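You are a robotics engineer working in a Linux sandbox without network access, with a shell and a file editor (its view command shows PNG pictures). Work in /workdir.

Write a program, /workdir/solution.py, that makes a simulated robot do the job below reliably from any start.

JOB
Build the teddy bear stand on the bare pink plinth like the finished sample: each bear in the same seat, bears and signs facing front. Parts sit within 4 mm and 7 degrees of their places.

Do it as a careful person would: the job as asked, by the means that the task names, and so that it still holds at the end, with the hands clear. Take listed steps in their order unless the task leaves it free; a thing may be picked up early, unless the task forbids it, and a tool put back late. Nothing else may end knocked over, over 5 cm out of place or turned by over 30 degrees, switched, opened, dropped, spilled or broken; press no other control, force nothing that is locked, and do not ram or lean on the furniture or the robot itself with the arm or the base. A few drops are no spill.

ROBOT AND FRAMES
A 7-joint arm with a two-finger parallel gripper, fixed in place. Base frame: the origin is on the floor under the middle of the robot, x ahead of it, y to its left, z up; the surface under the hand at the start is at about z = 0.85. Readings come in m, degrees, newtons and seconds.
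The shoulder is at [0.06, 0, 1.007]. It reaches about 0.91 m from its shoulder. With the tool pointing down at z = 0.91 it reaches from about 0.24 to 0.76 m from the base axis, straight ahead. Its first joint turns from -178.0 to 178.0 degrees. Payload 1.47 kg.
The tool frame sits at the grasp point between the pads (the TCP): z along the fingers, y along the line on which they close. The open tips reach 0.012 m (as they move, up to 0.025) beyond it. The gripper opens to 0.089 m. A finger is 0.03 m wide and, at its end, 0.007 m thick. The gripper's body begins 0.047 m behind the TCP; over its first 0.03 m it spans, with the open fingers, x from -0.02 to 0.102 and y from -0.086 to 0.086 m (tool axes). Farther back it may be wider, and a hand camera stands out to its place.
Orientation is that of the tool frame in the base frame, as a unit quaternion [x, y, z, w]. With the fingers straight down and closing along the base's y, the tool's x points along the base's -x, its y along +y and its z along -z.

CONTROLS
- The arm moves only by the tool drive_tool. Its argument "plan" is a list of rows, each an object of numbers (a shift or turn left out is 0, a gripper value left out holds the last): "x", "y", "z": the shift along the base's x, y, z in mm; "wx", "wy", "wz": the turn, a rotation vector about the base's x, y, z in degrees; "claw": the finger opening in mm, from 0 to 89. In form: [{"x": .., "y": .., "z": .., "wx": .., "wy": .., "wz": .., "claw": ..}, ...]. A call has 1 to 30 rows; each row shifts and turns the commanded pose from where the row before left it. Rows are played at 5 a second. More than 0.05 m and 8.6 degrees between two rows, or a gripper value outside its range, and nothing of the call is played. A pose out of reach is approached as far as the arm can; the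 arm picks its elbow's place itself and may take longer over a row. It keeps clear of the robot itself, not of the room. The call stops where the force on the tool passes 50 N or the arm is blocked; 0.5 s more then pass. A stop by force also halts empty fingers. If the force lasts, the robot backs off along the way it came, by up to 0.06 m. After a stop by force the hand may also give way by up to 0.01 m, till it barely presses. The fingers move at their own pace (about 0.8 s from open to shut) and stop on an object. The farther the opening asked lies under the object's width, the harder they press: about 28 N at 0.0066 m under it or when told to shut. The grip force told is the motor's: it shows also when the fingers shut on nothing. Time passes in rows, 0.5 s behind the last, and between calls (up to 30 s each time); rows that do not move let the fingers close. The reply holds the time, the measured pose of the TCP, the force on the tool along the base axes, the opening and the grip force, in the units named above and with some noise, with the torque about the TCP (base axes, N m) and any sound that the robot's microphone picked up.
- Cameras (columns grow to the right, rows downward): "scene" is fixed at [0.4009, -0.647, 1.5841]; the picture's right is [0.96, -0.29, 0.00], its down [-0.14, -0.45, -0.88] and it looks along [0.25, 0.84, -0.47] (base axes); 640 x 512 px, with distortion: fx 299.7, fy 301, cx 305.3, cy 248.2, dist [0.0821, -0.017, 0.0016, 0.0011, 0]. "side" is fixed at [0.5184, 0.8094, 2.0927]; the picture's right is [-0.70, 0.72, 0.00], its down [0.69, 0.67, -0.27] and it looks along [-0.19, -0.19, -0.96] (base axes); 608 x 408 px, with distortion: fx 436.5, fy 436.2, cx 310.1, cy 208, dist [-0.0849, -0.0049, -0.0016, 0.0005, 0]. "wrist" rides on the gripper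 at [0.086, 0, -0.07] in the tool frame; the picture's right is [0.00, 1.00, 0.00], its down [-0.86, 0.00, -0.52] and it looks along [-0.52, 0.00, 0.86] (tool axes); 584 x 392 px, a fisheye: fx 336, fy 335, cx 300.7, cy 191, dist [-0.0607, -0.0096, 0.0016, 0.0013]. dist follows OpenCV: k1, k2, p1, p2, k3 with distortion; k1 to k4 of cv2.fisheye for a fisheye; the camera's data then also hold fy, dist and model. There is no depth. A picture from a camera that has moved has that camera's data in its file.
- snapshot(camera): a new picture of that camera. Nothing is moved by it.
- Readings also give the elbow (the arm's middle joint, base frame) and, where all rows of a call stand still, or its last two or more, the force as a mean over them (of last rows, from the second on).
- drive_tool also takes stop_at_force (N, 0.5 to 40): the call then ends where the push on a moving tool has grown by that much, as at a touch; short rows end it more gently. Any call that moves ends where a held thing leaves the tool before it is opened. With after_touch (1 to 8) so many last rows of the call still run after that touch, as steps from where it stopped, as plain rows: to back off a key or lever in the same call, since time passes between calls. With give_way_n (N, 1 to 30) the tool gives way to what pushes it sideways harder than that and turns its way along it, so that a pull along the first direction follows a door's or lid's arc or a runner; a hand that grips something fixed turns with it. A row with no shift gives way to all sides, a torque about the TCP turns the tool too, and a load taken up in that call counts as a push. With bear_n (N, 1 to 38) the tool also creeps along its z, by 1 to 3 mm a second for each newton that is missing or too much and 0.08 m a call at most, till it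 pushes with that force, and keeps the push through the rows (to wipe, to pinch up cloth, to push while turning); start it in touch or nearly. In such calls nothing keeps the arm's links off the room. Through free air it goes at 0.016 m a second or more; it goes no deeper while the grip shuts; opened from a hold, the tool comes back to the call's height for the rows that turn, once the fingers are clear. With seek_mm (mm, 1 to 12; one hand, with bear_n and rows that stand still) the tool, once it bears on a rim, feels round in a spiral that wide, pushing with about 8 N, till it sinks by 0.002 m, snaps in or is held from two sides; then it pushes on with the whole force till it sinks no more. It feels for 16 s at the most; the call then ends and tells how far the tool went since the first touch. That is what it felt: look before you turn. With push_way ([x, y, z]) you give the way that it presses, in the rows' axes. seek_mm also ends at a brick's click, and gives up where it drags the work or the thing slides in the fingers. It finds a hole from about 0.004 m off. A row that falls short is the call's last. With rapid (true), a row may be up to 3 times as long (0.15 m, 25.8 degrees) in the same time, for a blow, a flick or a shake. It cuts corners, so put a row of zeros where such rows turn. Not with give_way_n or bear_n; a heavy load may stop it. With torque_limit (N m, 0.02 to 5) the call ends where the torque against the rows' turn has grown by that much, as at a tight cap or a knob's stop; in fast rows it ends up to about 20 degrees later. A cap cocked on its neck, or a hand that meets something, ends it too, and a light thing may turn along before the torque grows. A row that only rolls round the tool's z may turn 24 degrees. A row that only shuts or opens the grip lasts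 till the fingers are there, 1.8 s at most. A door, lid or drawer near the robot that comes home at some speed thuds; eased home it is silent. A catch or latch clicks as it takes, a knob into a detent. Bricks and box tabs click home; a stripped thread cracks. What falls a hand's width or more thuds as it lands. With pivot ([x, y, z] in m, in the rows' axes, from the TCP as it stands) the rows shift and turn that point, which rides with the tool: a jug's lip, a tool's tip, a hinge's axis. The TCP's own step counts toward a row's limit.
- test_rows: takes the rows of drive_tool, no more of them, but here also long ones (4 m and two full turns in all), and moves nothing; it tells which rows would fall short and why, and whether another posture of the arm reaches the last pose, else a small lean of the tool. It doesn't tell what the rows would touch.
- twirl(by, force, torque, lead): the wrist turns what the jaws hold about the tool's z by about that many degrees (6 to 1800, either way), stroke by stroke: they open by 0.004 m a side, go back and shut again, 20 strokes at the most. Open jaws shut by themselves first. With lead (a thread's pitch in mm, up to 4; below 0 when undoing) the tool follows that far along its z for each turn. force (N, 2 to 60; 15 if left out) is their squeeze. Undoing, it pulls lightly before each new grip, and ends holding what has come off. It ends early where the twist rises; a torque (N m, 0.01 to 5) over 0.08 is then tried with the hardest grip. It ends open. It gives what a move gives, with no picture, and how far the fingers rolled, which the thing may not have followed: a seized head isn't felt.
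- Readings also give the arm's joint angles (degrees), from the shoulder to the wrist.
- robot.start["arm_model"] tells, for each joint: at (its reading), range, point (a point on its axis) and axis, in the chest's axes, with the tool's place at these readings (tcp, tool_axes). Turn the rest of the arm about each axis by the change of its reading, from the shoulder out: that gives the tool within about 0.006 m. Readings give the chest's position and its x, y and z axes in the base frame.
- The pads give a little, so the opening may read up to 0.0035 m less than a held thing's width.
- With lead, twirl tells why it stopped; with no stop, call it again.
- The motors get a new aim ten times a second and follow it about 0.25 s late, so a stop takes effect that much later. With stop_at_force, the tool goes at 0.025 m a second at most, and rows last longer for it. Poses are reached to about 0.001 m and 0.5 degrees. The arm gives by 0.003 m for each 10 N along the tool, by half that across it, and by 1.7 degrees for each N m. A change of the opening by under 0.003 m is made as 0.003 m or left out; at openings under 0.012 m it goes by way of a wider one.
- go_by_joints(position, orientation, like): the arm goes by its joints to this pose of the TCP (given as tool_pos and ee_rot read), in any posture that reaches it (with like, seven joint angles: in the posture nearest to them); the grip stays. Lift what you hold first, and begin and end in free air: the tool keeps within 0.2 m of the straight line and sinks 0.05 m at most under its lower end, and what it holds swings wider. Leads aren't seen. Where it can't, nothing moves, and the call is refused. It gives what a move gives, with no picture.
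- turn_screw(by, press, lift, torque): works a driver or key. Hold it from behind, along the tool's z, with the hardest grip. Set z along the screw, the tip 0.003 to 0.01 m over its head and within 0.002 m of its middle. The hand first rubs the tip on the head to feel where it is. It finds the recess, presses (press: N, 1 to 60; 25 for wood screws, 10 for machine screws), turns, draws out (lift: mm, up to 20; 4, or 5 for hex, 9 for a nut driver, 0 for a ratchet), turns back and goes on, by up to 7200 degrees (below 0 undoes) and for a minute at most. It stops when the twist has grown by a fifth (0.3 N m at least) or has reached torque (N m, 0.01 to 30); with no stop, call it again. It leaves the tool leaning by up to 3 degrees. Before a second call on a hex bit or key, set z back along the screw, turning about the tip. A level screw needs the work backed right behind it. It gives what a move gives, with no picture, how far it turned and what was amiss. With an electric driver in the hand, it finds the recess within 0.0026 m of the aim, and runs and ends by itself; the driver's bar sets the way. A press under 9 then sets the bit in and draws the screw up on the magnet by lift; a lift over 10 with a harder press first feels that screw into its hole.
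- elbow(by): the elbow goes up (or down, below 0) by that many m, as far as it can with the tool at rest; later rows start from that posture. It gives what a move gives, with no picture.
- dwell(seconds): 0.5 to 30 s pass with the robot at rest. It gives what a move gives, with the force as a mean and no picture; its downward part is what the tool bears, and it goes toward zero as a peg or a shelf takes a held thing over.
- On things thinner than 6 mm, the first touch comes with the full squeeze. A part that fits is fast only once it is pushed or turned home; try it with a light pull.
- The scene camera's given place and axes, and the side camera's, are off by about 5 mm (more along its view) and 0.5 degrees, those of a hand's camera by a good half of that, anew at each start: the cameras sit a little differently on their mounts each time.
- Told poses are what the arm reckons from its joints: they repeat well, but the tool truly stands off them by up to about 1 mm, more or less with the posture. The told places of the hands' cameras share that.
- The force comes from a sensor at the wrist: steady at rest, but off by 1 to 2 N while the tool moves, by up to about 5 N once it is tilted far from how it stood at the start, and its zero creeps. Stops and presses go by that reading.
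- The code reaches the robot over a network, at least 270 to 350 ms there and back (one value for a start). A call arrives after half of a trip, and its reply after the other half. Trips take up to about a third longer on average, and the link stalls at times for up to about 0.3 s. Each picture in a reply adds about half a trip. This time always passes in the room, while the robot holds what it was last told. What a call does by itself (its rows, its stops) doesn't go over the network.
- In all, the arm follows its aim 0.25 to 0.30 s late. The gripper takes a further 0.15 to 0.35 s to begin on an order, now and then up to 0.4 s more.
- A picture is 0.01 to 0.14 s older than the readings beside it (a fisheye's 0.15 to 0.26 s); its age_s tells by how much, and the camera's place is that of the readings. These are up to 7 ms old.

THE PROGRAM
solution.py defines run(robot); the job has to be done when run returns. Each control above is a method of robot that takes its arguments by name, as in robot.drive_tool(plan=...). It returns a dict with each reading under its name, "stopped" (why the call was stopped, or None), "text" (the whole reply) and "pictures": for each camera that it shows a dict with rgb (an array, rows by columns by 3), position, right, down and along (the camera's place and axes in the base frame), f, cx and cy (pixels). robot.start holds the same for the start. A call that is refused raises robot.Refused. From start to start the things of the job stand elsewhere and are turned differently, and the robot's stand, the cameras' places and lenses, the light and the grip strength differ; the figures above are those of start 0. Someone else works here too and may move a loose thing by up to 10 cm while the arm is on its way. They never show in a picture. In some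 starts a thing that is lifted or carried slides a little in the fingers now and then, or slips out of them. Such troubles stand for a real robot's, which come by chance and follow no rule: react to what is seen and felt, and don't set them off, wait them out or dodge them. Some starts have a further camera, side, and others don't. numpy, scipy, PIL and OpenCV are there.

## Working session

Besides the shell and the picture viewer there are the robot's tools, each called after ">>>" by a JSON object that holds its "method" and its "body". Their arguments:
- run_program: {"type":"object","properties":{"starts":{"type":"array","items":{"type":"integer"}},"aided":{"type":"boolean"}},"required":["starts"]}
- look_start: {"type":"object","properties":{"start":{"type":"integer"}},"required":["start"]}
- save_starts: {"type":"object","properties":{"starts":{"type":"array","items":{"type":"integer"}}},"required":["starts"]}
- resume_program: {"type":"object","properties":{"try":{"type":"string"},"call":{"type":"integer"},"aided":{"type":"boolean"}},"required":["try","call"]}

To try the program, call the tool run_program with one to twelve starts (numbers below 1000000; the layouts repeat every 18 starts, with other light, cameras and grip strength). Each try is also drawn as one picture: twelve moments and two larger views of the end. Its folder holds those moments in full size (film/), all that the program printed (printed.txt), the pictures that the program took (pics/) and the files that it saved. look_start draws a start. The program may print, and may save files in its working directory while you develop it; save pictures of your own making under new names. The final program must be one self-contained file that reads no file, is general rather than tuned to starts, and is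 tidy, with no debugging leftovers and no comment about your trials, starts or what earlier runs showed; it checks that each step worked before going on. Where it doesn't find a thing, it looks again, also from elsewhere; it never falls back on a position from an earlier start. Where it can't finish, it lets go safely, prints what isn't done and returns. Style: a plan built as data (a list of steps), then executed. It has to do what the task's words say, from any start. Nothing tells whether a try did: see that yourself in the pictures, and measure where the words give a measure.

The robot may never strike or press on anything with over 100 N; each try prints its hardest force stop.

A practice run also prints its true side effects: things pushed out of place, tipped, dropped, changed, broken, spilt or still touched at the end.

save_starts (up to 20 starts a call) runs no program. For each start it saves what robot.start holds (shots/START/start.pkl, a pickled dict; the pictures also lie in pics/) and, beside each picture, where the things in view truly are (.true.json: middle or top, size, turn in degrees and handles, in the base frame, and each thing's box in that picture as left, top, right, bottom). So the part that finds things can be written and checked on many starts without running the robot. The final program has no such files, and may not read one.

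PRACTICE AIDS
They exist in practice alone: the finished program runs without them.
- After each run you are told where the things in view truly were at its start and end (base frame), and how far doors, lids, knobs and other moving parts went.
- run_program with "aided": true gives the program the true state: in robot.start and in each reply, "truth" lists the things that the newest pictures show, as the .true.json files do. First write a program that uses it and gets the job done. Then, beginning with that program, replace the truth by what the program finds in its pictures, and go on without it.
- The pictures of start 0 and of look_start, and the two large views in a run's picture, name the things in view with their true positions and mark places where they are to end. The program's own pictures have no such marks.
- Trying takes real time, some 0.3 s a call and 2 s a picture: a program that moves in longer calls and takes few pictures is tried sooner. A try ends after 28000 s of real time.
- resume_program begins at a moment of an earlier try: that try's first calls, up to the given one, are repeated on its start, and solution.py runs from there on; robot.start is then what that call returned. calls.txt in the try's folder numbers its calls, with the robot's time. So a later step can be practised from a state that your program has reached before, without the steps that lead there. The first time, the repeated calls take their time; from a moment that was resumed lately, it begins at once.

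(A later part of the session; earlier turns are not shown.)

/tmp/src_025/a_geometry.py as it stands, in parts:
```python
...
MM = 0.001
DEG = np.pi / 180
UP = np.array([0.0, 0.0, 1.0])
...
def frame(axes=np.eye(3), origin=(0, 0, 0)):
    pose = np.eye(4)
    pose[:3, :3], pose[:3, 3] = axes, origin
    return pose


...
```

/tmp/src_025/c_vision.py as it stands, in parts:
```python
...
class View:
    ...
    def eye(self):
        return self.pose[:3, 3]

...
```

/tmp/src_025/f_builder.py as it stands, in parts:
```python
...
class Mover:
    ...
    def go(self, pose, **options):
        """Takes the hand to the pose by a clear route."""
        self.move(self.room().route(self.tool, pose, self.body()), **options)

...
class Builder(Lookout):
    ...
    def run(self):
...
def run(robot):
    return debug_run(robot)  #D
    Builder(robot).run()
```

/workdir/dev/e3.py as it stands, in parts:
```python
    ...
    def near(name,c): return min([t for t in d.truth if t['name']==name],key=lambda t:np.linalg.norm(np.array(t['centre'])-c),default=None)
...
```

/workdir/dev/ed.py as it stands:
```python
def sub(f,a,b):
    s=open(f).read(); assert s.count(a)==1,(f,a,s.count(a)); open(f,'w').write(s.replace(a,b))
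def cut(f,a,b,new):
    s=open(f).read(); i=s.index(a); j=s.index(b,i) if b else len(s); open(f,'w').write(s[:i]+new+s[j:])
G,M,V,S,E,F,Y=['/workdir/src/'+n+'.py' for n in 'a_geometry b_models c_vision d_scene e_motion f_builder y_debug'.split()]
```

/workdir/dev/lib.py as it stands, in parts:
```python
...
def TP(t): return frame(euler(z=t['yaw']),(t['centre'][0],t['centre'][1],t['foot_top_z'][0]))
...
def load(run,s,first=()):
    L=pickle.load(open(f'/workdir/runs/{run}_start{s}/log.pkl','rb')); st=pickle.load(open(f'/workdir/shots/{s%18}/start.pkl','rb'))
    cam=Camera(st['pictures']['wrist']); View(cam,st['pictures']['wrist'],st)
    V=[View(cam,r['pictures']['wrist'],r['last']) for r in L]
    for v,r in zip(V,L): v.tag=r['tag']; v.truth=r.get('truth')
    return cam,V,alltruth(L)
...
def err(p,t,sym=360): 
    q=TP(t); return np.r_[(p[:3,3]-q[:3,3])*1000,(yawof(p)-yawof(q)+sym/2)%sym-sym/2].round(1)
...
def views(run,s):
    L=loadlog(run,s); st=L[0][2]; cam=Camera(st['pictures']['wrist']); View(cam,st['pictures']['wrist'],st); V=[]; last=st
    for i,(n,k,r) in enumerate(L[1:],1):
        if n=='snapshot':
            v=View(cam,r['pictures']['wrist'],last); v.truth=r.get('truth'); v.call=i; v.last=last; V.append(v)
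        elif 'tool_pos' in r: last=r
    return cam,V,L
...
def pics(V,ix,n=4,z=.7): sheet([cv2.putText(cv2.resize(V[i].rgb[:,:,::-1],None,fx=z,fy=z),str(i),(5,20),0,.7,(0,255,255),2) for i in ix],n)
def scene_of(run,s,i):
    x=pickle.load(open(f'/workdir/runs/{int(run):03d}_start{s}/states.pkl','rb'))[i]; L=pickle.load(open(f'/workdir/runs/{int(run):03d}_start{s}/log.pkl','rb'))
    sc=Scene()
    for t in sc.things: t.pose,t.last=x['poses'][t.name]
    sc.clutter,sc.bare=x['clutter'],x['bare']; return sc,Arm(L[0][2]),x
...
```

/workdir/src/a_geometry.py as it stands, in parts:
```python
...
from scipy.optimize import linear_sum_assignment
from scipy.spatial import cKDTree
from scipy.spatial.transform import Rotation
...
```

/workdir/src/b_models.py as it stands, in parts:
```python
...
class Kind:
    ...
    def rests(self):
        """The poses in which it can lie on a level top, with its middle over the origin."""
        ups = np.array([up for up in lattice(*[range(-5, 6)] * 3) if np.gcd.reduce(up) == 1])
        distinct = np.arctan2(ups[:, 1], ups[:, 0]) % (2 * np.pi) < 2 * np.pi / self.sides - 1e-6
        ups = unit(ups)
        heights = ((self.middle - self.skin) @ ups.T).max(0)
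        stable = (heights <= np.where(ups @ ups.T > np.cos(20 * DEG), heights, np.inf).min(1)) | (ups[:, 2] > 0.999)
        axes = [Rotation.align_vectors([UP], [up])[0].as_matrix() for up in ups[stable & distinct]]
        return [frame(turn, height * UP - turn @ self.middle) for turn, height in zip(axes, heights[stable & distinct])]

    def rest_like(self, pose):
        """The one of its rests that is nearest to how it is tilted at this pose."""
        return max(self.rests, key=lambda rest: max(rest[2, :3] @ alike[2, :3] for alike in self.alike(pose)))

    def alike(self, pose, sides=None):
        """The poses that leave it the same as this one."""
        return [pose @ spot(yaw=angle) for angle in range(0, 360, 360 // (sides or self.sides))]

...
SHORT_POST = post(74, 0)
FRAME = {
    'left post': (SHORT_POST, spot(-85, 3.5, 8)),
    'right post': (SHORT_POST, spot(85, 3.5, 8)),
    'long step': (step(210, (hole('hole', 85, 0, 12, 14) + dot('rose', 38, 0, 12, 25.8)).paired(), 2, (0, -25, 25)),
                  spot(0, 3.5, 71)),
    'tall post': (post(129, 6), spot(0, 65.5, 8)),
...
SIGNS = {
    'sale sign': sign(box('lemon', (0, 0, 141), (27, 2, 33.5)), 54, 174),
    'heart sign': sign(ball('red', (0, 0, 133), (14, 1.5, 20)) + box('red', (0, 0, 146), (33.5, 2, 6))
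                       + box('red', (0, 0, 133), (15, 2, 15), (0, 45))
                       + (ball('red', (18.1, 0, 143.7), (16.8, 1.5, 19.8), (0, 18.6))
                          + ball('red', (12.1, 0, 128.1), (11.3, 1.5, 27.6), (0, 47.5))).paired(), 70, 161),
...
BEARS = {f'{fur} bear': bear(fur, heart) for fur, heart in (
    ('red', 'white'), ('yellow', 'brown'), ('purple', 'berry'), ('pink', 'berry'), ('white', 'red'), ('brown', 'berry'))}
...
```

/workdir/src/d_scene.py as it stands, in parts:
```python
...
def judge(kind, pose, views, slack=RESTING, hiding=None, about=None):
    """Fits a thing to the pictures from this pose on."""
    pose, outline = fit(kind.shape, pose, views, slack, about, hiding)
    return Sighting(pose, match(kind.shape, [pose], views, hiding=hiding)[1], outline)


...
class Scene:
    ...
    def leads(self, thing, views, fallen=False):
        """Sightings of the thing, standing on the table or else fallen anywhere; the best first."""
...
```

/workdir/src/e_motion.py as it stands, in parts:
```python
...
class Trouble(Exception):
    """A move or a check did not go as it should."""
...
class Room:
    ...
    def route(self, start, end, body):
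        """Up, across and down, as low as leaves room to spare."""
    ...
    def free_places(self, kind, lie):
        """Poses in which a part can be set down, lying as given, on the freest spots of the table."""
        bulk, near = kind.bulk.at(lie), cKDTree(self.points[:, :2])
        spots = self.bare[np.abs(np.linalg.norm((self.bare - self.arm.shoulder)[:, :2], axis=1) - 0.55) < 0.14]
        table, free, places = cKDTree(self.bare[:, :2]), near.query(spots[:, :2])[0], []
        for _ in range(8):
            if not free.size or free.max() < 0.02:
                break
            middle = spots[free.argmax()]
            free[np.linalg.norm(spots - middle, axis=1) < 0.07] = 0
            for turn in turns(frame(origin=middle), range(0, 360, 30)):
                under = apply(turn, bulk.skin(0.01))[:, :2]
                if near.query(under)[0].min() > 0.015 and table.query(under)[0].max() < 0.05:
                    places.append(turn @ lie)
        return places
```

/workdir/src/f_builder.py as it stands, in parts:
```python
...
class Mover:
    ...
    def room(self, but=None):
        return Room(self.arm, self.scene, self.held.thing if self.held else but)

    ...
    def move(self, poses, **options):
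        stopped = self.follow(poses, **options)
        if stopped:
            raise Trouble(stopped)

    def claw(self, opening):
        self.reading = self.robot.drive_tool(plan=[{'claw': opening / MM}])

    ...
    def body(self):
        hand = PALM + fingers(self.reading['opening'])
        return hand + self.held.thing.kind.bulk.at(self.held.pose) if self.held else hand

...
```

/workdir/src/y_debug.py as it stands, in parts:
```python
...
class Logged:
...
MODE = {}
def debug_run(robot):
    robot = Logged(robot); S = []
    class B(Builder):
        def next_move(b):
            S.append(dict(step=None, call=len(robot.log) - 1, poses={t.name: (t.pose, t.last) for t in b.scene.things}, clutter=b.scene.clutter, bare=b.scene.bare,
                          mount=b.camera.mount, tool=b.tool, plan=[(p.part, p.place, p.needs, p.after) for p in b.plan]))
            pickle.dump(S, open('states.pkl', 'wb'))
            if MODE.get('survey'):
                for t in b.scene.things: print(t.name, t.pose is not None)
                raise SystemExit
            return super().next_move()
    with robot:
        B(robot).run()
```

```bash
cd /workdir && cat > /tmp/a.py <<'E'
exec(open('/workdir/dev/lib.py').read())
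cam,V,L=views(25,7); S=pickle.load(open('runs/025_start7/states.pkl','rb')); print([(x['step'],x['call']) for x in S][-6:])
sc,arm,x=scene_of(25,7,len(S)-3); cam.mount=x['mount']
th=sc.parts['sale sign']; print(th.pose,th.last[:3,3])
print([(round(np.degrees(np.arccos(r[2,2]))),r[2,:3].round(2)) for r in th.kind.rests])
print([(round(np.degrees(np.arccos(r[2,2]))),r[2,:3].round(2)) for r in SIGNS['heart sign'].rests])
t=[t for t in V[156].truth+V[155].truth if t['name']=='sale sign']; print(t)
pics(V,range(154,162),4,.6)
ls=sc.leads(th,V[155:158],True); print([(l.colour,l.outline) for l in ls])
E
python /tmp/a.py
```

```text
[('sale sign', 437), ('sale sign', 461), ('sale sign', 552), ('sale sign', 606), ('heart sign', 669), ('brown bear', 689)]
None [0.47  0.101 0.792]
[(90, array([-0., -1.,  0.])), (0, array([0., 0., 1.])), (90, array([0., 1., 0.]))]
[(79, array([-0.98,  0.  ,  0.2 ])), (90, array([-0., -1.,  0.])), (0, array([0., 0., 1.])), (90, array([0., 1., 0.])), (79, array([0.98, 0.  , 0.2 ]))]
[{'name': 'sale sign', 'centre': [0.47, 0.135, 0.872], 'size': [0.054, 0.012, 0.174], 'yaw': -90.0, 'tilt': 79, 'foot_top_z': [0.829, 0.916]}, {'name': 'sale sign', 'centre': [0.47, 0.135, 0.872], 'size': [0.054, 0.012, 0.174], 'yaw': -90.0, 'tilt': 79, 'foot_top_z': [0.829, 0.916]}]
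    sale sign [0.466 0.09  0.859] 0.17 0.25 97
    sale sign [0.49  0.054 0.996] 0.17 0.16 95
[]
```

View /tmp/m.png

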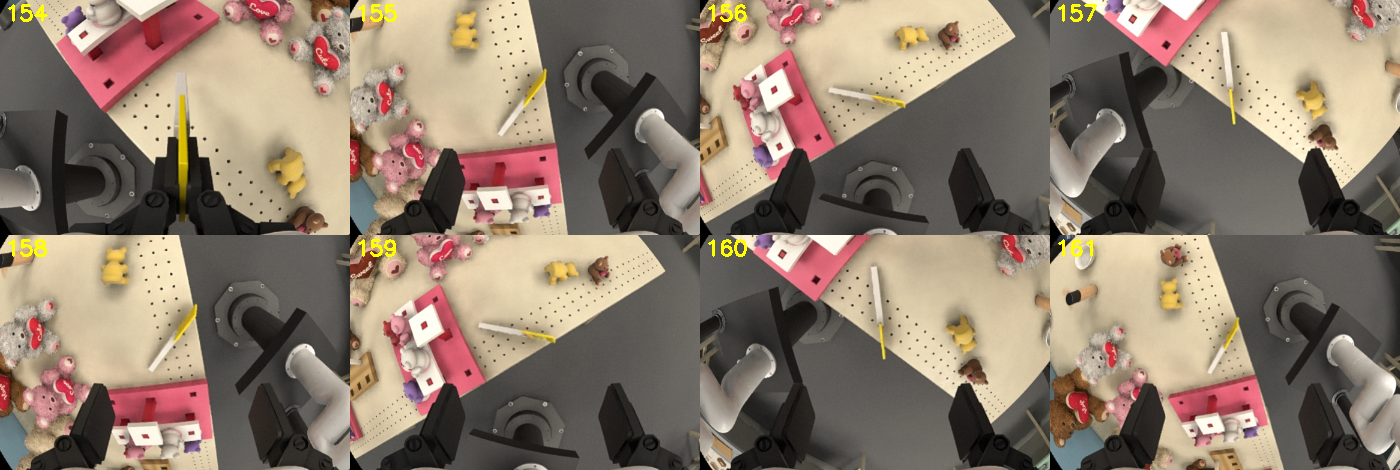

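```bash
cd /workdir && cat > /tmp/a.py <<'E'
exec(open('/workdir/dev/lib.py').read())
from scipy.spatial import ConvexHull
for name,k in (('bear',BEARS['red bear']),('sale',SIGNS['sale sign']),('heart',SIGNS['heart sign']),('post',SHORT_POST),('step',FRAME['long step'][0]),('sq',FRAME['square step'][0])):
    print(name,'old',[(r[2,:3].round(2).tolist()) for r in k.rests])
    eq=ConvexHull(k.skin).equations; ups,h=-eq[:,:3],-(eq[:,:3]@k.middle+eq[:,3])
    st=((k.middle-ups*h[:,None])@eq[:,:3].T+eq[:,3]).max(1)<1e-4
    out=[]
    for i in sorted(np.flatnonzero(st),key=lambda i:h[i]):
        if all(max(ups[i]@a[:3,:3]@ups[j] for a in k.alike(np.eye(4)))<np.cos(20*DEG) for j in out): out.append(i)
    print('   new',[(ups[i].round(2).tolist(),round(h[i]*1000)) for i in out])
E
python /tmp/a.py | sed 's/np.float64//g'
```

```text
bear old [[-0.96, 0.19, -0.19], [-0.94, -0.24, 0.24], [-0.51, -0.85, -0.17], [0.0, 0.0, 1.0], [0.0, 0.97, -0.24], [0.51, -0.85, -0.17], [0.94, -0.24, 0.24], [0.96, 0.19, -0.19]]
   new [([0.0, 0.97, -0.24], 21), ([0.6, -0.79, -0.12], 25), ([-0.61, -0.78, -0.12], 25), ([0.27, -0.95, -0.14], 25), ([-0.27, -0.95, -0.14], 25), ([0.95, -0.24, 0.22], 26), ([-0.95, -0.24, 0.22], 26), ([0.97, 0.17, -0.19], 27), ([-0.0, -0.03, 1.0], 27), ([-0.97, 0.17, -0.19], 27), ([0.66, -0.19, 0.73], 31), ([-0.66, -0.19, 0.73], 31), ([-0.0, 0.68, 0.73], 35)]
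sale old [[-0.0, -1.0, 0.0], [0.0, 0.0, 1.0], [0.0, 1.0, 0.0]]
   new [([-0.0, 1.0, -0.0], 6), ([0.0, -1.0, 0.0], 6), ([0.98, -0.0, 0.19], 27), ([-0.98, -0.0, 0.19], 27), ([0.0, 0.0, -1.0], 65), ([0.0, 0.0, 1.0], 109)]
heart old [[-0.98, 0.0, 0.2], [-0.0, -1.0, 0.0], [0.0, 0.0, 1.0], [0.0, 1.0, 0.0], [0.98, 0.0, 0.2]]
   new [([-0.0, 1.0, -0.0], 6), ([-0.0, -1.0, -0.0], 6), ([0.98, -0.0, 0.19], 27), ([-0.98, -0.0, 0.19], 27), ([0.0, 0.0, 1.0], 110)]
post old [[0.0, 0.0, 1.0], [1.0, 0.0, 0.0]]
   new [([-1.0, 0.0, 0.0], 10), ([0.0, 0.0, -1.0], 35), ([0.0, 0.0, 1.0], 38)]
step old [[0.0, 0.0, -1.0], [0.0, 0.0, 1.0], [0.0, 1.0, 0.0]]
   new [([0.0, 0.0, -1.0], 6), ([0.0, 0.0, 1.0], 6), ([-0.0, 1.0, -0.0], 29), ([-1.0, 0.0, 0.0], 105)]
sq old [[0.0, 0.0, -1.0], [0.0, 0.0, 1.0], [1.0, 0.0, 0.0]]
   new [([0.0, 0.0, 1.0], 6), ([0.0, 0.0, -1.0], 6), ([-0.0, 1.0, -0.0], 29)]
```

```bash
cd /workdir && python - <<'E'
exec(open('dev/ed.py').read())
cut(M,"        ups = np.array([up for up in lattice","    def rest_like",'''        faces = ConvexHull(self.skin).equations
        ups, heights = -faces[:, :3], -faces @ np.r_[self.middle, 1]
        stable = (ups @ ups.T * heights - heights[:, None]).max(0) < 0.1 * MM
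        rests = []
        for i in sorted(np.flatnonzero(stable & (heights < np.where(ups[:, 2] > 0.9, 0.07, 0.03))), key=heights.item):
            if all(alike[2, :3] @ ups[i] < np.cos(25 * DEG) for rest in rests for alike in self.alike(rest)):
                turn = Rotation.align_vectors([UP], [ups[i]])[0].as_matrix()
                rests.append(frame(turn, heights[i] * UP - turn @ self.middle))
        return rests

''')
sub(G,"from scipy.spatial import cKDTree","from scipy.spatial import ConvexHull, cKDTree")
sub(E,"""        table, free, places = cKDTree(self.bare[:, :2]), near.query(spots[:, :2])[0], []
        for _ in range(8):
            if not free.size or free.max() < 0.02:
""","""        table, places = cKDTree(self.bare[:, :2]), []
        inland = table.query_ball_point(spots[:, :2], 0.05, return_length=True) / 75
        free = np.minimum(near.query(spots[:, :2])[0], 0.1) * np.minimum(inland, 1)
        for _ in range(8):
            if not free.size or free.max() < 0.015:
""")
s=open(Y).read()
s=s.replace("""    with robot:
        B(robot).run()""","""        def go(b, pose, **k):
            name = b.held and b.held.thing.name
            if name in drops and np.linalg.norm((pose - b.tool)[:2, 3]) > 0.05:
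                drops.remove(name); path = b.room().route(b.tool, pose, b.body())
                first = next(i for i, p in enumerate(path) if np.linalg.norm((p - b.tool)[:2, 3]) > 0.02)
                n = first + int(rng.random() ** 2 * MODE.get('far', 1) * (len(path) - first)); print('INJECT drop', name, n, len(path))
                b.move(path[:n + 1]); b.claw(min(.089, b.reading['opening'] + .012)); raise Trouble('the held thing left the tool')
            return super().go(pose, **k)
    rng = np.random.default_rng(int(robot.start['pictures']['wrist']['rgb'].sum()) + MODE.get('salt', 0))
    drops = [str(rng.choice(group)) for group in MODE.get('drop', [])]
    with robot:
        B(robot).run()""")
open(Y,'w').write(s)
E
cat > /tmp/a.py <<'E'
exec(open('/workdir/dev/lib.py').read())
for k in (BEARS['red bear'],SIGNS['sale sign'],SHORT_POST,FRAME['tall post'][0],FRAME['long step'][0]): print([r[2,:3].round(2).tolist() for r in k.rests])
cam,V,L=views(25,7); S=pickle.load(open('runs/025_start7/states.pkl','rb'))
sc,arm,x=scene_of(25,7,len(S)-3); cam.mount=x['mount']
th=sc.parts['sale sign']
ls=sc.leads(th,V[155:158],True); print([(l.colour,l.outline) for l in ls])
cam,V,L=views(26,11); x=scene_of(26,11,0)[2]; cam.mount=x['mount']
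t=[t for v in V for t in v.truth if t['name']=='heart sign'][0]
for i in (1,2,8,9,10,11,13,14,15,16,17,18,19,20,21,22):
    s=judge(SIGNS['heart sign'],TP(t),[V[i]]); print(f'{i} {s.colour:.2f} {s.outline:.2f} {err(s.pose,t)[3]}',end=' | ')
E
python /tmp/a.py
```

```text
[[0.0, 0.97, -0.24], [0.6, -0.79, -0.12], [-0.61, -0.78, -0.12], [0.14, -0.98, -0.15], [0.95, -0.24, 0.22], [-0.95, -0.24, 0.22], [0.97, 0.17, -0.19], [-0.0, -0.03, 1.0], [-0.97, 0.17, -0.19]]
[[0.0, 1.0, 0.0], [-0.0, -1.0, 0.0], [0.98, 0.0, 0.19], [-0.98, 0.0, 0.19]]
[[-1.0, 0.0, 0.0], [0.0, 0.0, 1.0]]
[[-1.0, 0.0, 0.0], [0.0, 0.0, 1.0]]
[[0.0, 0.0, -1.0], [0.0, 0.0, 1.0], [0.0, 1.0, 0.0]]
    sale sign [0.466 0.09  0.859] 0.32 0.26 81
    sale sign [0.49  0.054 0.996] 0.26 0.27 95
[(np.float64(0.31641012289887965), np.float32(0.25706416)), (np.float64(0.2645742638136728), np.float32(0.26872185))]
1 0.38 0.67 1.4 | 2 0.48 0.62 -0.4 | 8 0.57 0.76 2.0 | 9 0.14 0.47 -0.4 | 10 0.55 0.79 1.0 | 11 0.36 0.65 -2.4 | 13 0.34 0.90 -1.6 | 14 0.16 0.42 2.1 | 15 0.56 0.65 1.8 | 16 0.35 0.61 -0.2 | 17 0.29 0.75 -0.3 | 18 0.59 0.68 1.6 | 19 0.53 0.51 -2.4 | 20 0.15 0.45 -0.1 | 21 0.51 0.61 2.6 | 22 0.17 0.65 -0.4 | 
```

```bash
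cd /workdir && ls && wc -l src/* && cat dev/make.py && cat dev/score.py && cat dev/d.sh
```

```text
dev
pics
runs
shots
solution.py
src
start0
  199 src/a_geometry.py
  214 src/b_models.py
  269 src/c_vision.py
  248 src/d_scene.py
  219 src/e_motion.py
  601 src/f_builder.py
   59 src/y_debug.py
 1809 total
import glob,sys
final=sys.argv[1:]==['final']
src=''.join(open(f).read() for f in sorted(glob.glob('/workdir/src/[a-x]_*.py' if final else '/workdir/src/[a-y]_*.py')))
if final: src=''.join(l for l in src.splitlines(True) if not l.rstrip().endswith('#D'))
if not final and sys.argv[1:]: src=src.replace('MODE = {}','MODE = '+sys.argv[1])
open('/workdir/solution.py','w').write(src); compile(src,'s','exec'); print(len(src.splitlines()),'lines')
import pickle,glob,sys,re,numpy as np
PL={'short post':[(-85,3.5,45),(85,3.5,45)],'long step':[(0,3.5,77)],'tall post':[(0,65.5,72.5)],'square step':[(0,65.5,132)],'sale sign':[(100,71.5,95)],'heart sign':[(-100,71.5,88.5)],
 'pocket bear':[(0,-60,63),(-80,-60,63),(80,-60,63),(-38,3.5,120),(38,3.5,120),(0,65.5,175)]}
SY={'short post':90,'tall post':90,'square step':90,'long step':180}
for d in sorted(glob.glob(f'/workdir/runs/{int(sys.argv[1]):03d}_start*'),key=lambda d:int(d.split('start')[1])):
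    L=pickle.load(open(d+'/log.pkl','rb')); S=[r['truth'] for n,k,r in L if n=='snapshot' and r.get('truth')][-3:]
    txt=open(d+'/debug.txt').read(); out=[]
    if S:
        T=[t for s in S[::-1] for t in s]; P=[t for t in T if 'plinth' in t['name']]
        if P:
            P=P[0]; a=np.radians(P['yaw']); R=np.array([[np.cos(a),-np.sin(a),0],[np.sin(a),np.cos(a),0],[0,0,1]]); worst=[0,0]
            for n,ps in PL.items():
                for p in ps:
                    g=R@p+np.r_[P['centre'][:2],.85]*1000; ts=[t for t in T if t['name']==n]
                    if not ts: out.append(n+' unseen'); continue
                    t=min(ts,key=lambda t:np.linalg.norm(np.array(t['centre'])*1000-g)); e=np.linalg.norm(np.array(t['centre'])*1000-g); sy=SY.get(n,360)
                    y=max(abs((t['yaw']-P['yaw']+sy/2)%sy-sy/2),t['tilt']); worst=np.maximum(worst,[e,y])
                    if e>2.5 or y>3: out.append(f'{n}{p[:2]} {e:.1f}mm {y:.0f}deg')
            out.insert(0,f'worst {worst[0]:.1f}mm {worst[1]:.0f}deg')
    ev=[l.strip()[:110] for l in txt.split('\n') if re.search(r'^[a-z ]+: |SLID|heard|found|refused|again|Error|Not in|stopped: (?!stopped in row \d+: the force on the tool cha)',l)]
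    hops=len(re.findall('seated',txt)); pl=[float(x) for x in re.findall(r'    plinth (0\.\d+|0|1\.0) \[',txt)]
    print(d.split('/')[-1],'|',' '.join(out),'| seated',hops,'plinth min',min(pl,default=None),'clock',L[-2][2].get('clock') or L[-1][2].get('clock'))
    for e in ev[:int(sys.argv[2]) if len(sys.argv)>2 else 12]: print('     ',e)
#!/bin/bash
# d.sh run start : debug from the first step on
f=$(ls /workdir/runs/$(printf %03d $1)_start$2/debug.txt)
awk '/^left post [0-9]/{p=1} p' $f | sed -e 's/  *\]/]/g;s/\[  */[/g;s/TRUE off/T/;s/^  *//' | awk '/^\[pic/{printf "%s|",$2; next} /stopped: stopped in row [0-9]*: the force on the tool cha/{next} {print}' | cut -c1-170 | grep -v '^File\|^self\.\|^ *[~^]*$'
```

```bash
cd /workdir && cat src/a_geometry.py src/b_models.py
```

```text
"""Builds the teddy bear stand on the bare plinth, after the finished sample.

Things are found in the wrist camera's pictures by fitting their shapes. The job is a list of
steps, each a part and its place on the plinth; every step is looked at before the next begins.
"""
import collections
import contextlib
import functools
import itertools
from dataclasses import dataclass, field

import cv2
import numpy as np
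from scipy import ndimage
from scipy.optimize import linear_sum_assignment
from scipy.spatial import ConvexHull, cKDTree
from scipy.spatial.transform import Rotation

MM = 0.001
DEG = np.pi / 180
UP = np.array([0.0, 0.0, 1.0])
TABLE = 0.85


# ---------------------------------------------------------------- poses

def rot(vector):
    return cv2.Rodrigues(np.asarray(vector, float))[0]


def rotvec(matrix):
    return Rotation.from_matrix(matrix).as_rotvec()


def euler(x=0, y=0, z=0):
    """Turns about the fixed x, y and z axes, in that order, in degrees."""
    return rot([0, 0, z * DEG]) @ rot([0, y * DEG, 0]) @ rot([x * DEG, 0, 0])


def frame(axes=np.eye(3), origin=(0, 0, 0)):
    pose = np.eye(4)
    pose[:3, :3], pose[:3, 3] = axes, origin
    return pose


def spot(x=0, y=0, z=0, yaw=0):
    """An upright pose from millimetres and degrees."""
    return frame(euler(z=yaw), np.array([x, y, z]) * MM)


def inv(pose):
    return frame(pose[:3, :3].T, -pose[:3, :3].T @ pose[:3, 3])


def trued(pose):
    """The pose with its axes made square again."""
    return frame(rot(rotvec(pose[:3, :3])), pose[:3, 3])


def twist(six):
    return frame(rot(six[3:]), six[:3])


def shifted(pose, by):
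    return frame(pose[:3, :3], pose[:3, 3] + by)


def pivoted(pose, point, turn):
    return frame(rot(turn) @ pose[:3, :3], point + rot(turn) @ (pose[:3, 3] - point))


def apply(pose, points):
    return points @ pose[:3, :3].T + pose[:3, 3]


def gap(a, b):
    """Distance (m) and angle (degrees) between two poses."""
    cosine = (np.trace(a[:3, :3].T @ b[:3, :3]) - 1) / 2
    return np.linalg.norm(a[:3, 3] - b[:3, 3]), np.arccos(np.clip(cosine, -1, 1)) / DEG


def unit(vectors):
    return vectors / (np.linalg.norm(vectors, axis=-1, keepdims=True) + 1e-12)


def lattice(*axes):
    return np.stack(np.meshgrid(*axes, indexing='ij'), -1).reshape(-1, len(axes))


# ---------------------------------------------------------------- shapes

class Shape:
    """A union of painted boxes and ellipsoids. Pieces without paint only hide others."""

    def __init__(self, oval, paint, centre, half, axes):
        self.oval, self.paint, self.centre, self.half, self.axes = oval, paint, centre, half, axes

    def __add__(self, other):
        return Shape(*(np.concatenate(pair) for pair in zip(vars(self).values(), vars(other).values())))

    def at(self, pose):
        return Shape(self.oval, self.paint, apply(pose, self.centre), self.half, pose[:3, :3] @ self.axes)

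    def part(self, index):
        return Shape(*(values[[index]] for values in vars(self).values()))

    def blank(self):
        return Shape(self.oval, np.full(len(self.oval), ''), self.centre, self.half, self.axes)

    def paired(self):
        """This shape and its mirror image in x."""
        flip = np.diag([-1.0, 1, 1])
        return self + Shape(self.oval, self.paint, self.centre @ flip, self.half, flip @ self.axes @ flip)

    def corners(self):
        """The eight corners of the box round each piece."""
        signs = lattice([-1, 1], [-1, 1], [-1, 1])
        return self.centre[:, None] + (signs * self.half[:, None]) @ self.axes.transpose(0, 2, 1)

    def cast(self, eye, rays):
        """For each ray, the piece that it meets first (-1: none) and after how many of its lengths."""
        first, depth = np.full(len(rays), -1), np.full(len(rays), np.inf)
        ways, offsets = unit(rays), self.centre - eye
        aside = (offsets ** 2).sum(1)[:, None] - (offsets @ ways.T) ** 2
        near = aside < (self.half ** 2).sum(1)[:, None]
        for i in np.flatnonzero(near.any(1)):
            scale, k = self.axes[i] / self.half[i], np.flatnonzero(near[i])
            o, d = -offsets[i] @ scale, rays[k] @ scale + 1e-12
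            if self.oval[i]:
                a, b = (d * d).sum(1), d @ o
                root = b * b - a * (o @ o - 1)
                t, hit = (-b - np.sqrt(np.abs(root))) / a, root > 0
            else:
                t = ((-np.sign(d) - o) / d).max(1)
                hit = t < ((np.sign(d) - o) / d).min(1)
            hit &= (t > 0) & (t < depth[k])
            first[k[hit]], depth[k[hit]] = i, t[hit]
        return first, depth

    def outline(self, eye, step):
        """Points on each painted piece's outline as seen from the eye, their tangents and pieces."""
        points, tangents, pieces = [], [], []
        for i in np.flatnonzero(self.paint != ''):
            span = self.axes[i] * self.half[i]
            o = (eye - self.centre[i]) @ self.axes[i] / self.half[i]
            if self.oval[i]:
                count = max(8, int(2 * np.pi * np.sort(self.half[i])[1:].mean() / step))
                angle = np.arange(count)[:, None] * 2 * np.pi / count
                a, b = np.linalg.svd(o[None])[2][1:]
                ring = np.sqrt(max(0, 1 - 1 / (o @ o))) * (np.cos(angle) * a + np.sin(angle) * b)
                lines = [(o / (o @ o) + ring, np.cos(angle) * b - np.sin(angle) * a)]
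            else:
                lines = []
                for k, a, b in itertools.product(range(3), (-1, 1), (-1, 1)):
                    count = int(2 * self.half[i, k] / step)
                    if count > 1 and (o[k - 1] * a > 1) != (o[k - 2] * b > 1):
                        line = np.zeros((count, 3))
                        line[:, k] = np.linspace(-1, 1, count + 2)[1:-1]
                        line[:, k - 1], line[:, k - 2] = a, b
                        lines.append((line, np.tile(np.eye(3)[k], (count, 1))))
            for line, along in lines:
                points.append(self.centre[i] + line @ span.T)
                tangents.append(along @ span.T)
                pieces.append(np.full(len(line), i))
        return np.vstack(points), np.vstack(tangents), np.concatenate(pieces)

    def skin(self, step=4 * MM):
        """Points spread over the surface."""
        points = []
        for oval, centre, half, axes in zip(self.oval, self.centre, self.half, self.axes):
            cube = lattice(*(np.linspace(-1, 1, int(2 * h / step) + 2) for h in half))
            cube = cube[np.abs(cube).max(1) == 1]
            points.append(centre + ((unit(cube) if oval else cube) * half) @ axes.T)
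        points = np.vstack(points)
        return points[np.unique(np.round(points / step * 1.5), axis=0, return_index=True)[1]]

    def distance(self, points):
        """How far each point is from the boxes round the pieces; below zero inside."""
        out = np.abs((points - self.centre[:, None]) @ self.axes) - self.half[:, None]
        return (np.linalg.norm(np.maximum(out, 0), axis=2) + np.minimum(out.max(2), 0)).min(0)


def joined(shapes):
    return functools.reduce(Shape.__add__, shapes)


def piece(oval, paint, centre, half, angles):
    return Shape(np.array([oval]), np.array([paint]), np.array([centre]) * MM, np.array([half]) * MM,
                 euler(*angles)[None])


def box(paint, centre, half, angles=()):
    return piece(False, paint, centre, half, angles)


def ball(paint, centre, half, angles=()):
    return piece(True, paint, centre, half, angles)


# ---------------------------------------------------------------- the hand, in the tool frame

PALM = (box('', (4, 0, -62), (25, 51, 15)) + box('', (-5, 0, -114), (47, 50, 37)) + box('', (0, 0, -220), (44, 44, 70))
        + box('', (93, 0, -82), (21, 16, 20)) + box('', (60, 0, -110), (30, 6, 24)))
PAD = 15 * MM  # from a pad's middle to its sides and to its tip


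def fingertip(opening):
    """How far the finger tips reach beyond the TCP."""
    return np.sqrt(0.055 ** 2 - (opening / 2 - 0.009) ** 2) - 0.0299


def fingers(opening):
    inner, tip = opening / 2 / MM, fingertip(opening) / MM
    return joined(box('', (0, side * (inner + thick / 2), tip - (a + b) / 2), (wide / 2, thick / 2, (b - a) / 2))
                  for a, b, wide, thick in ((0, 20, 31, 8), (20, 44, 33, 15), (44, 58, 34, 28), (58, 100, 18, 43))
                  for side in (-1, 1))


def hand_axes(side, lean):
    """The hand pointing down, its camera towards that heading and its fingers leaning that way."""
    return euler(180, -lean, side)


# ---------------------------------------------------------------- the kit
# Millimetres, from the middle of each thing's foot; its front is towards -y.

@dataclass(eq=False)
class Grip:
    pose: np.ndarray  # of the TCP, in the part's frame
    width: float
    cost: float


QUARTERS, LEANS = (0, 90, 180, 270), range(-48, 65, 8)
HOVER = 0.015  # how far a part is lifted clear of what bore it


def grips(shape, ways, lie=np.eye(4)):
    """Grips from (pads' middle, camera's side, lean, cost), each centred on what lies between the pads."""
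    skin, found = apply(lie, shape.skin(2 * MM)), []
    for middle, side, lean, cost in ways:
        pose = frame(hand_axes(side, lean), np.array(middle) * MM)
        x, y, z = apply(inv(pose), skin).T
        between = y[(np.abs(x) < PAD) & (z < PAD) & (z > -2 * PAD)]
        if len(between) and np.ptp(between) < 0.075:
            width = np.ptp(between)
            pose = pose @ frame(origin=(0, between.min() + width / 2, PAD - fingertip(width)))
            if PALM.distance(apply(inv(pose), skin)).min() > 4 * MM:
                found.append(Grip(inv(lie) @ pose, width, cost))
    return found


def pad_height(lean):
    """The least height of the pads' middle over a level top, in mm."""
    return 2 + 15 * np.cos(lean * DEG) + 15.5 * abs(np.sin(lean * DEG))


@dataclass(eq=False)
class Kind:
    shape: Shape  # its first piece has its main paint
    bulk: Shape  # the boxes that others keep clear of
    sides: int  # how many turns about z leave it the same
    patch: tuple  # height and size of the patch of main paint that gives it away
    foot: float = 0  # its height over the table as it is laid out
    sunk: float = 0  # how far it goes into or over what bears it
    grips: list = field(default_factory=list)
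    holds: tuple = ()  # the heights at which it can be taken when it has fallen over
    lettered: bool = False

    @property
    def lift(self):
        return (self.sunk + HOVER) * UP

    def skin(self):
        return self.shape.skin() if self.holds else self.bulk.skin(max(4 * MM, self.bulk.half[:, 2].max() / 6))

    def middle(self):
        return self.skin.mean(0)

    def rests(self):
        """The poses in which it can lie on a level top, with its middle over the origin."""
        faces = ConvexHull(self.skin).equations
        ups, heights = -faces[:, :3], -faces @ np.r_[self.middle, 1]
        stable = (ups @ ups.T * heights - heights[:, None]).max(0) < 0.1 * MM
        rests = []
        for i in sorted(np.flatnonzero(stable & (heights < np.where(ups[:, 2] > 0.9, 0.07, 0.03))), key=heights.item):
            if all(alike[2, :3] @ ups[i] < np.cos(25 * DEG) for rest in rests for alike in self.alike(rest)):
                turn = Rotation.align_vectors([UP], [ups[i]])[0].as_matrix()
                rests.append(frame(turn, heights[i] * UP - turn @ self.middle))
        return rests

    def rest_like(self, pose):
        """The one of its rests that is nearest to how it is tilted at this pose."""
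        return max(self.rests, key=lambda rest: max(rest[2, :3] @ alike[2, :3] for alike in self.alike(pose)))

    def alike(self, pose, sides=None):
        """The poses that leave it the same as this one."""
        return [pose @ spot(yaw=angle) for angle in range(0, 360, 360 // (sides or self.sides))]

    def grips_at(self, pose):
        """Its grips at this pose; if it has fallen over, those across it."""
        if upright(pose) or not self.holds:
            return self.grips
        floor, heading = apply(pose, self.skin)[:, 2].min() / MM, np.arctan2(pose[1, 2], pose[0, 2]) / DEG
        points = [apply(pose, height * MM * UP) / MM for height in self.holds]
        return grips(self.shape, [((x, y, max(z, floor + pad_height(lean))), heading + side, lean, rank / 2)
                                  for rank, (x, y, z) in enumerate(points) for side in (0, 180) for lean in LEANS], pose)


def upright(pose):
    return pose[2, 2] > np.cos(35 * DEG)


def hole(paint, x, y, z, width):
    return box(paint, (x, y, z), (width / 2, width / 2, 0.03))


def dot(paint, x, y, z, radius):
    return ball(paint, (x, y, z + 0.02), (radius, radius, 0.1))


def rod(paint, bottom, top, width):
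    return box(paint, (0, 0, (bottom + top) / 2), (width / 2, width / 2, (top - bottom) / 2))


def slab(paint, length, width, height):
    """A flat block, known by its top alone."""
    return (box(paint, (0, 0, height - 0.05), (length / 2, width / 2, 0.05))
            + box('', (0, 0, height / 2 - 0.05), (length / 2, width / 2, height / 2 - 0.05)))


def post(height, foot):
    shape = (rod('red', 0.5, height - 11.5, 19.8) + rod('red', height - 12, height - 1.8, 12)
             + rod('red', height - 8, height, 8.4))
    bulk = rod('', 0, height - 11, 20) + rod('', height - 11, height, 12)
    ways = [((0, 0, height - down), side, lean, cost)
            for down, cost in ((25, 0), (13, 0.6)) for side in QUARTERS for lean in LEANS]
    return Kind(shape, bulk, 4, (height / 2 * MM, 8 * MM), foot * MM, 18 * MM, grips(bulk, ways),
                (height - 28, height / 2, 25))


def step(length, marks, sides, offsets):
    shape = slab('white', length, 58, 12) + marks
    ways = [((x, 0, pad_height(lean)), side, lean, abs(x) / 40)
            for x in offsets for side in range(0, 360, 360 // sides) for lean in LEANS]
    return Kind(shape, shape.part(1), sides, (12 * MM, (12 + length / 9) * MM), 0, 11 * MM, grips(shape.part(1), ways))


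def sign(plate, width, top):
    stick = rod('stick', 0.4, 116, 11.8)
    bulk = stick + box('', (0, 0, (top + 108) / 2), (width / 2, 2, (top - 108) / 2))
    ways = [((0, 0, top - 21), side, lean, max(lean, 0) / 30) for side in (0, 180) for lean in LEANS]
    return Kind(plate + stick, bulk, 1, (140 * MM, 10 * MM), 6 * MM, 18 * MM, grips(bulk, ways), (85, 65), lettered=True)


def bear(fur, heart):
    shape = (ball(fur, (0, 3.3, 51.8), (19.4, 15.7, 16.2), (-6,)) + ball(fur, (0, -10.6, 49), (7.1, 8, 4), (-21,))
             + ball(fur, (0, 6.8, 19.5), (20.3, 17, 19.5)) + ball(fur, (0, 9.5, 6.3), (20.1, 17.3, 4))
             + (ball(fur, (14.2, 4.8, 65.3), (7.1, 4.9, 7.7))
                + ball(fur, (19.7, -2.7, 29.1), (7, 14.2, 7.6), (15, 9, -6))
                + ball(fur, (14.6, -10.2, 6.3), (9, 16.1, 6.8), (0, 0, 19))
                + ball(fur, (19.2, -21.5, 9.3), (8.5, 6.6, 10), (-14, 0, 18))
                + ball(heart, (3.1, -14.4, 27.5), (8.3, 6.1, 13.6), (0, 50))
                + ball('dark', (7.3, -11, 57.4), (1.9, 1.7, 1.9))).paired())
    bulk = box('', (0, 0, 19), (27, 27, 19)) + box('', (0, 1, 55), (21, 18, 18))
    ways = [((0, 4, 60), side, lean, 0 if side % 180 == 90 else 0.8) for side in range(0, 360, 45) for lean in LEANS]
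    return Kind(shape, bulk, 1, (40 * MM, 14 * MM), grips=grips(shape, ways), holds=(56, 30))


def base(shape):
    return Kind(shape, shape.part(1), 1, (shape.centre[0, 2], 0.4 * shape.half[0, 0]))


PLINTH = base(slab('plinth', 270, 194, 26) + hole('socket', 0, 65.5, 26, 22) + dot('white', 0, -60, 26, 27)
              + (hole('socket', 85, 3.5, 26, 22) + hole('socket', 100, 71.5, 26, 14)
                 + dot('white', 80, -60, 26, 27)).paired())
HOLDER = base(slab('wood', 180, 96, 24) + hole('dark', 60, -28.6, 24, 22).paired())
SHORT_POST = post(74, 0)
FRAME = {
    'left post': (SHORT_POST, spot(-85, 3.5, 8)),
    'right post': (SHORT_POST, spot(85, 3.5, 8)),
    'long step': (step(210, (hole('hole', 85, 0, 12, 14) + dot('rose', 38, 0, 12, 25.8)).paired(), 2, (0, -25, 25)),
                  spot(0, 3.5, 71)),
    'tall post': (post(129, 6), spot(0, 65.5, 8)),
    'square step': (step(58, hole('hole', 0, 0, 12, 14), 4, (0,)), spot(0, 65.5, 126)),
}
SIGNS = {
    'sale sign': sign(box('lemon', (0, 0, 141), (27, 2, 33.5)), 54, 174),
    'heart sign': sign(ball('red', (0, 0, 133), (14, 1.5, 20)) + box('red', (0, 0, 146), (33.5, 2, 6))
                       + box('red', (0, 0, 133), (15, 2, 15), (0, 45))
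                       + (ball('red', (18.1, 0, 143.7), (16.8, 1.5, 19.8), (0, 18.6))
                          + ball('red', (12.1, 0, 128.1), (11.3, 1.5, 27.6), (0, 47.5))).paired(), 70, 161),
}
BEARS = {f'{fur} bear': bear(fur, heart) for fur, heart in (
    ('red', 'white'), ('yellow', 'brown'), ('purple', 'berry'), ('pink', 'berry'), ('white', 'red'), ('brown', 'berry'))}
SEATS = [spot(0, -60, 26), spot(-80, -60, 26), spot(80, -60, 26), spot(-38, 3.5, 83), spot(38, 3.5, 83), spot(0, 65.5, 138)]
SIGN_SOCKETS = [spot(100, 71.5, 8), spot(-100, 71.5, 8)]


def sample():
    """The finished stand, with bears of no colour and without its signs."""
    seated = BEARS['red bear'].shape.blank()
    shape = joined([PLINTH.shape] + [kind.shape.at(place) for kind, place in FRAME.values()] + [seated.at(s) for s in SEATS])
    bulk = box('', (0, 0, 50), (135, 97, 50)) + box('', (0, 35, 128), (135, 62, 28)) + box('', (0, 66, 184), (135, 30, 28))
    return Kind(shape, bulk, 1, PLINTH.patch)


SAMPLE = sample()
```

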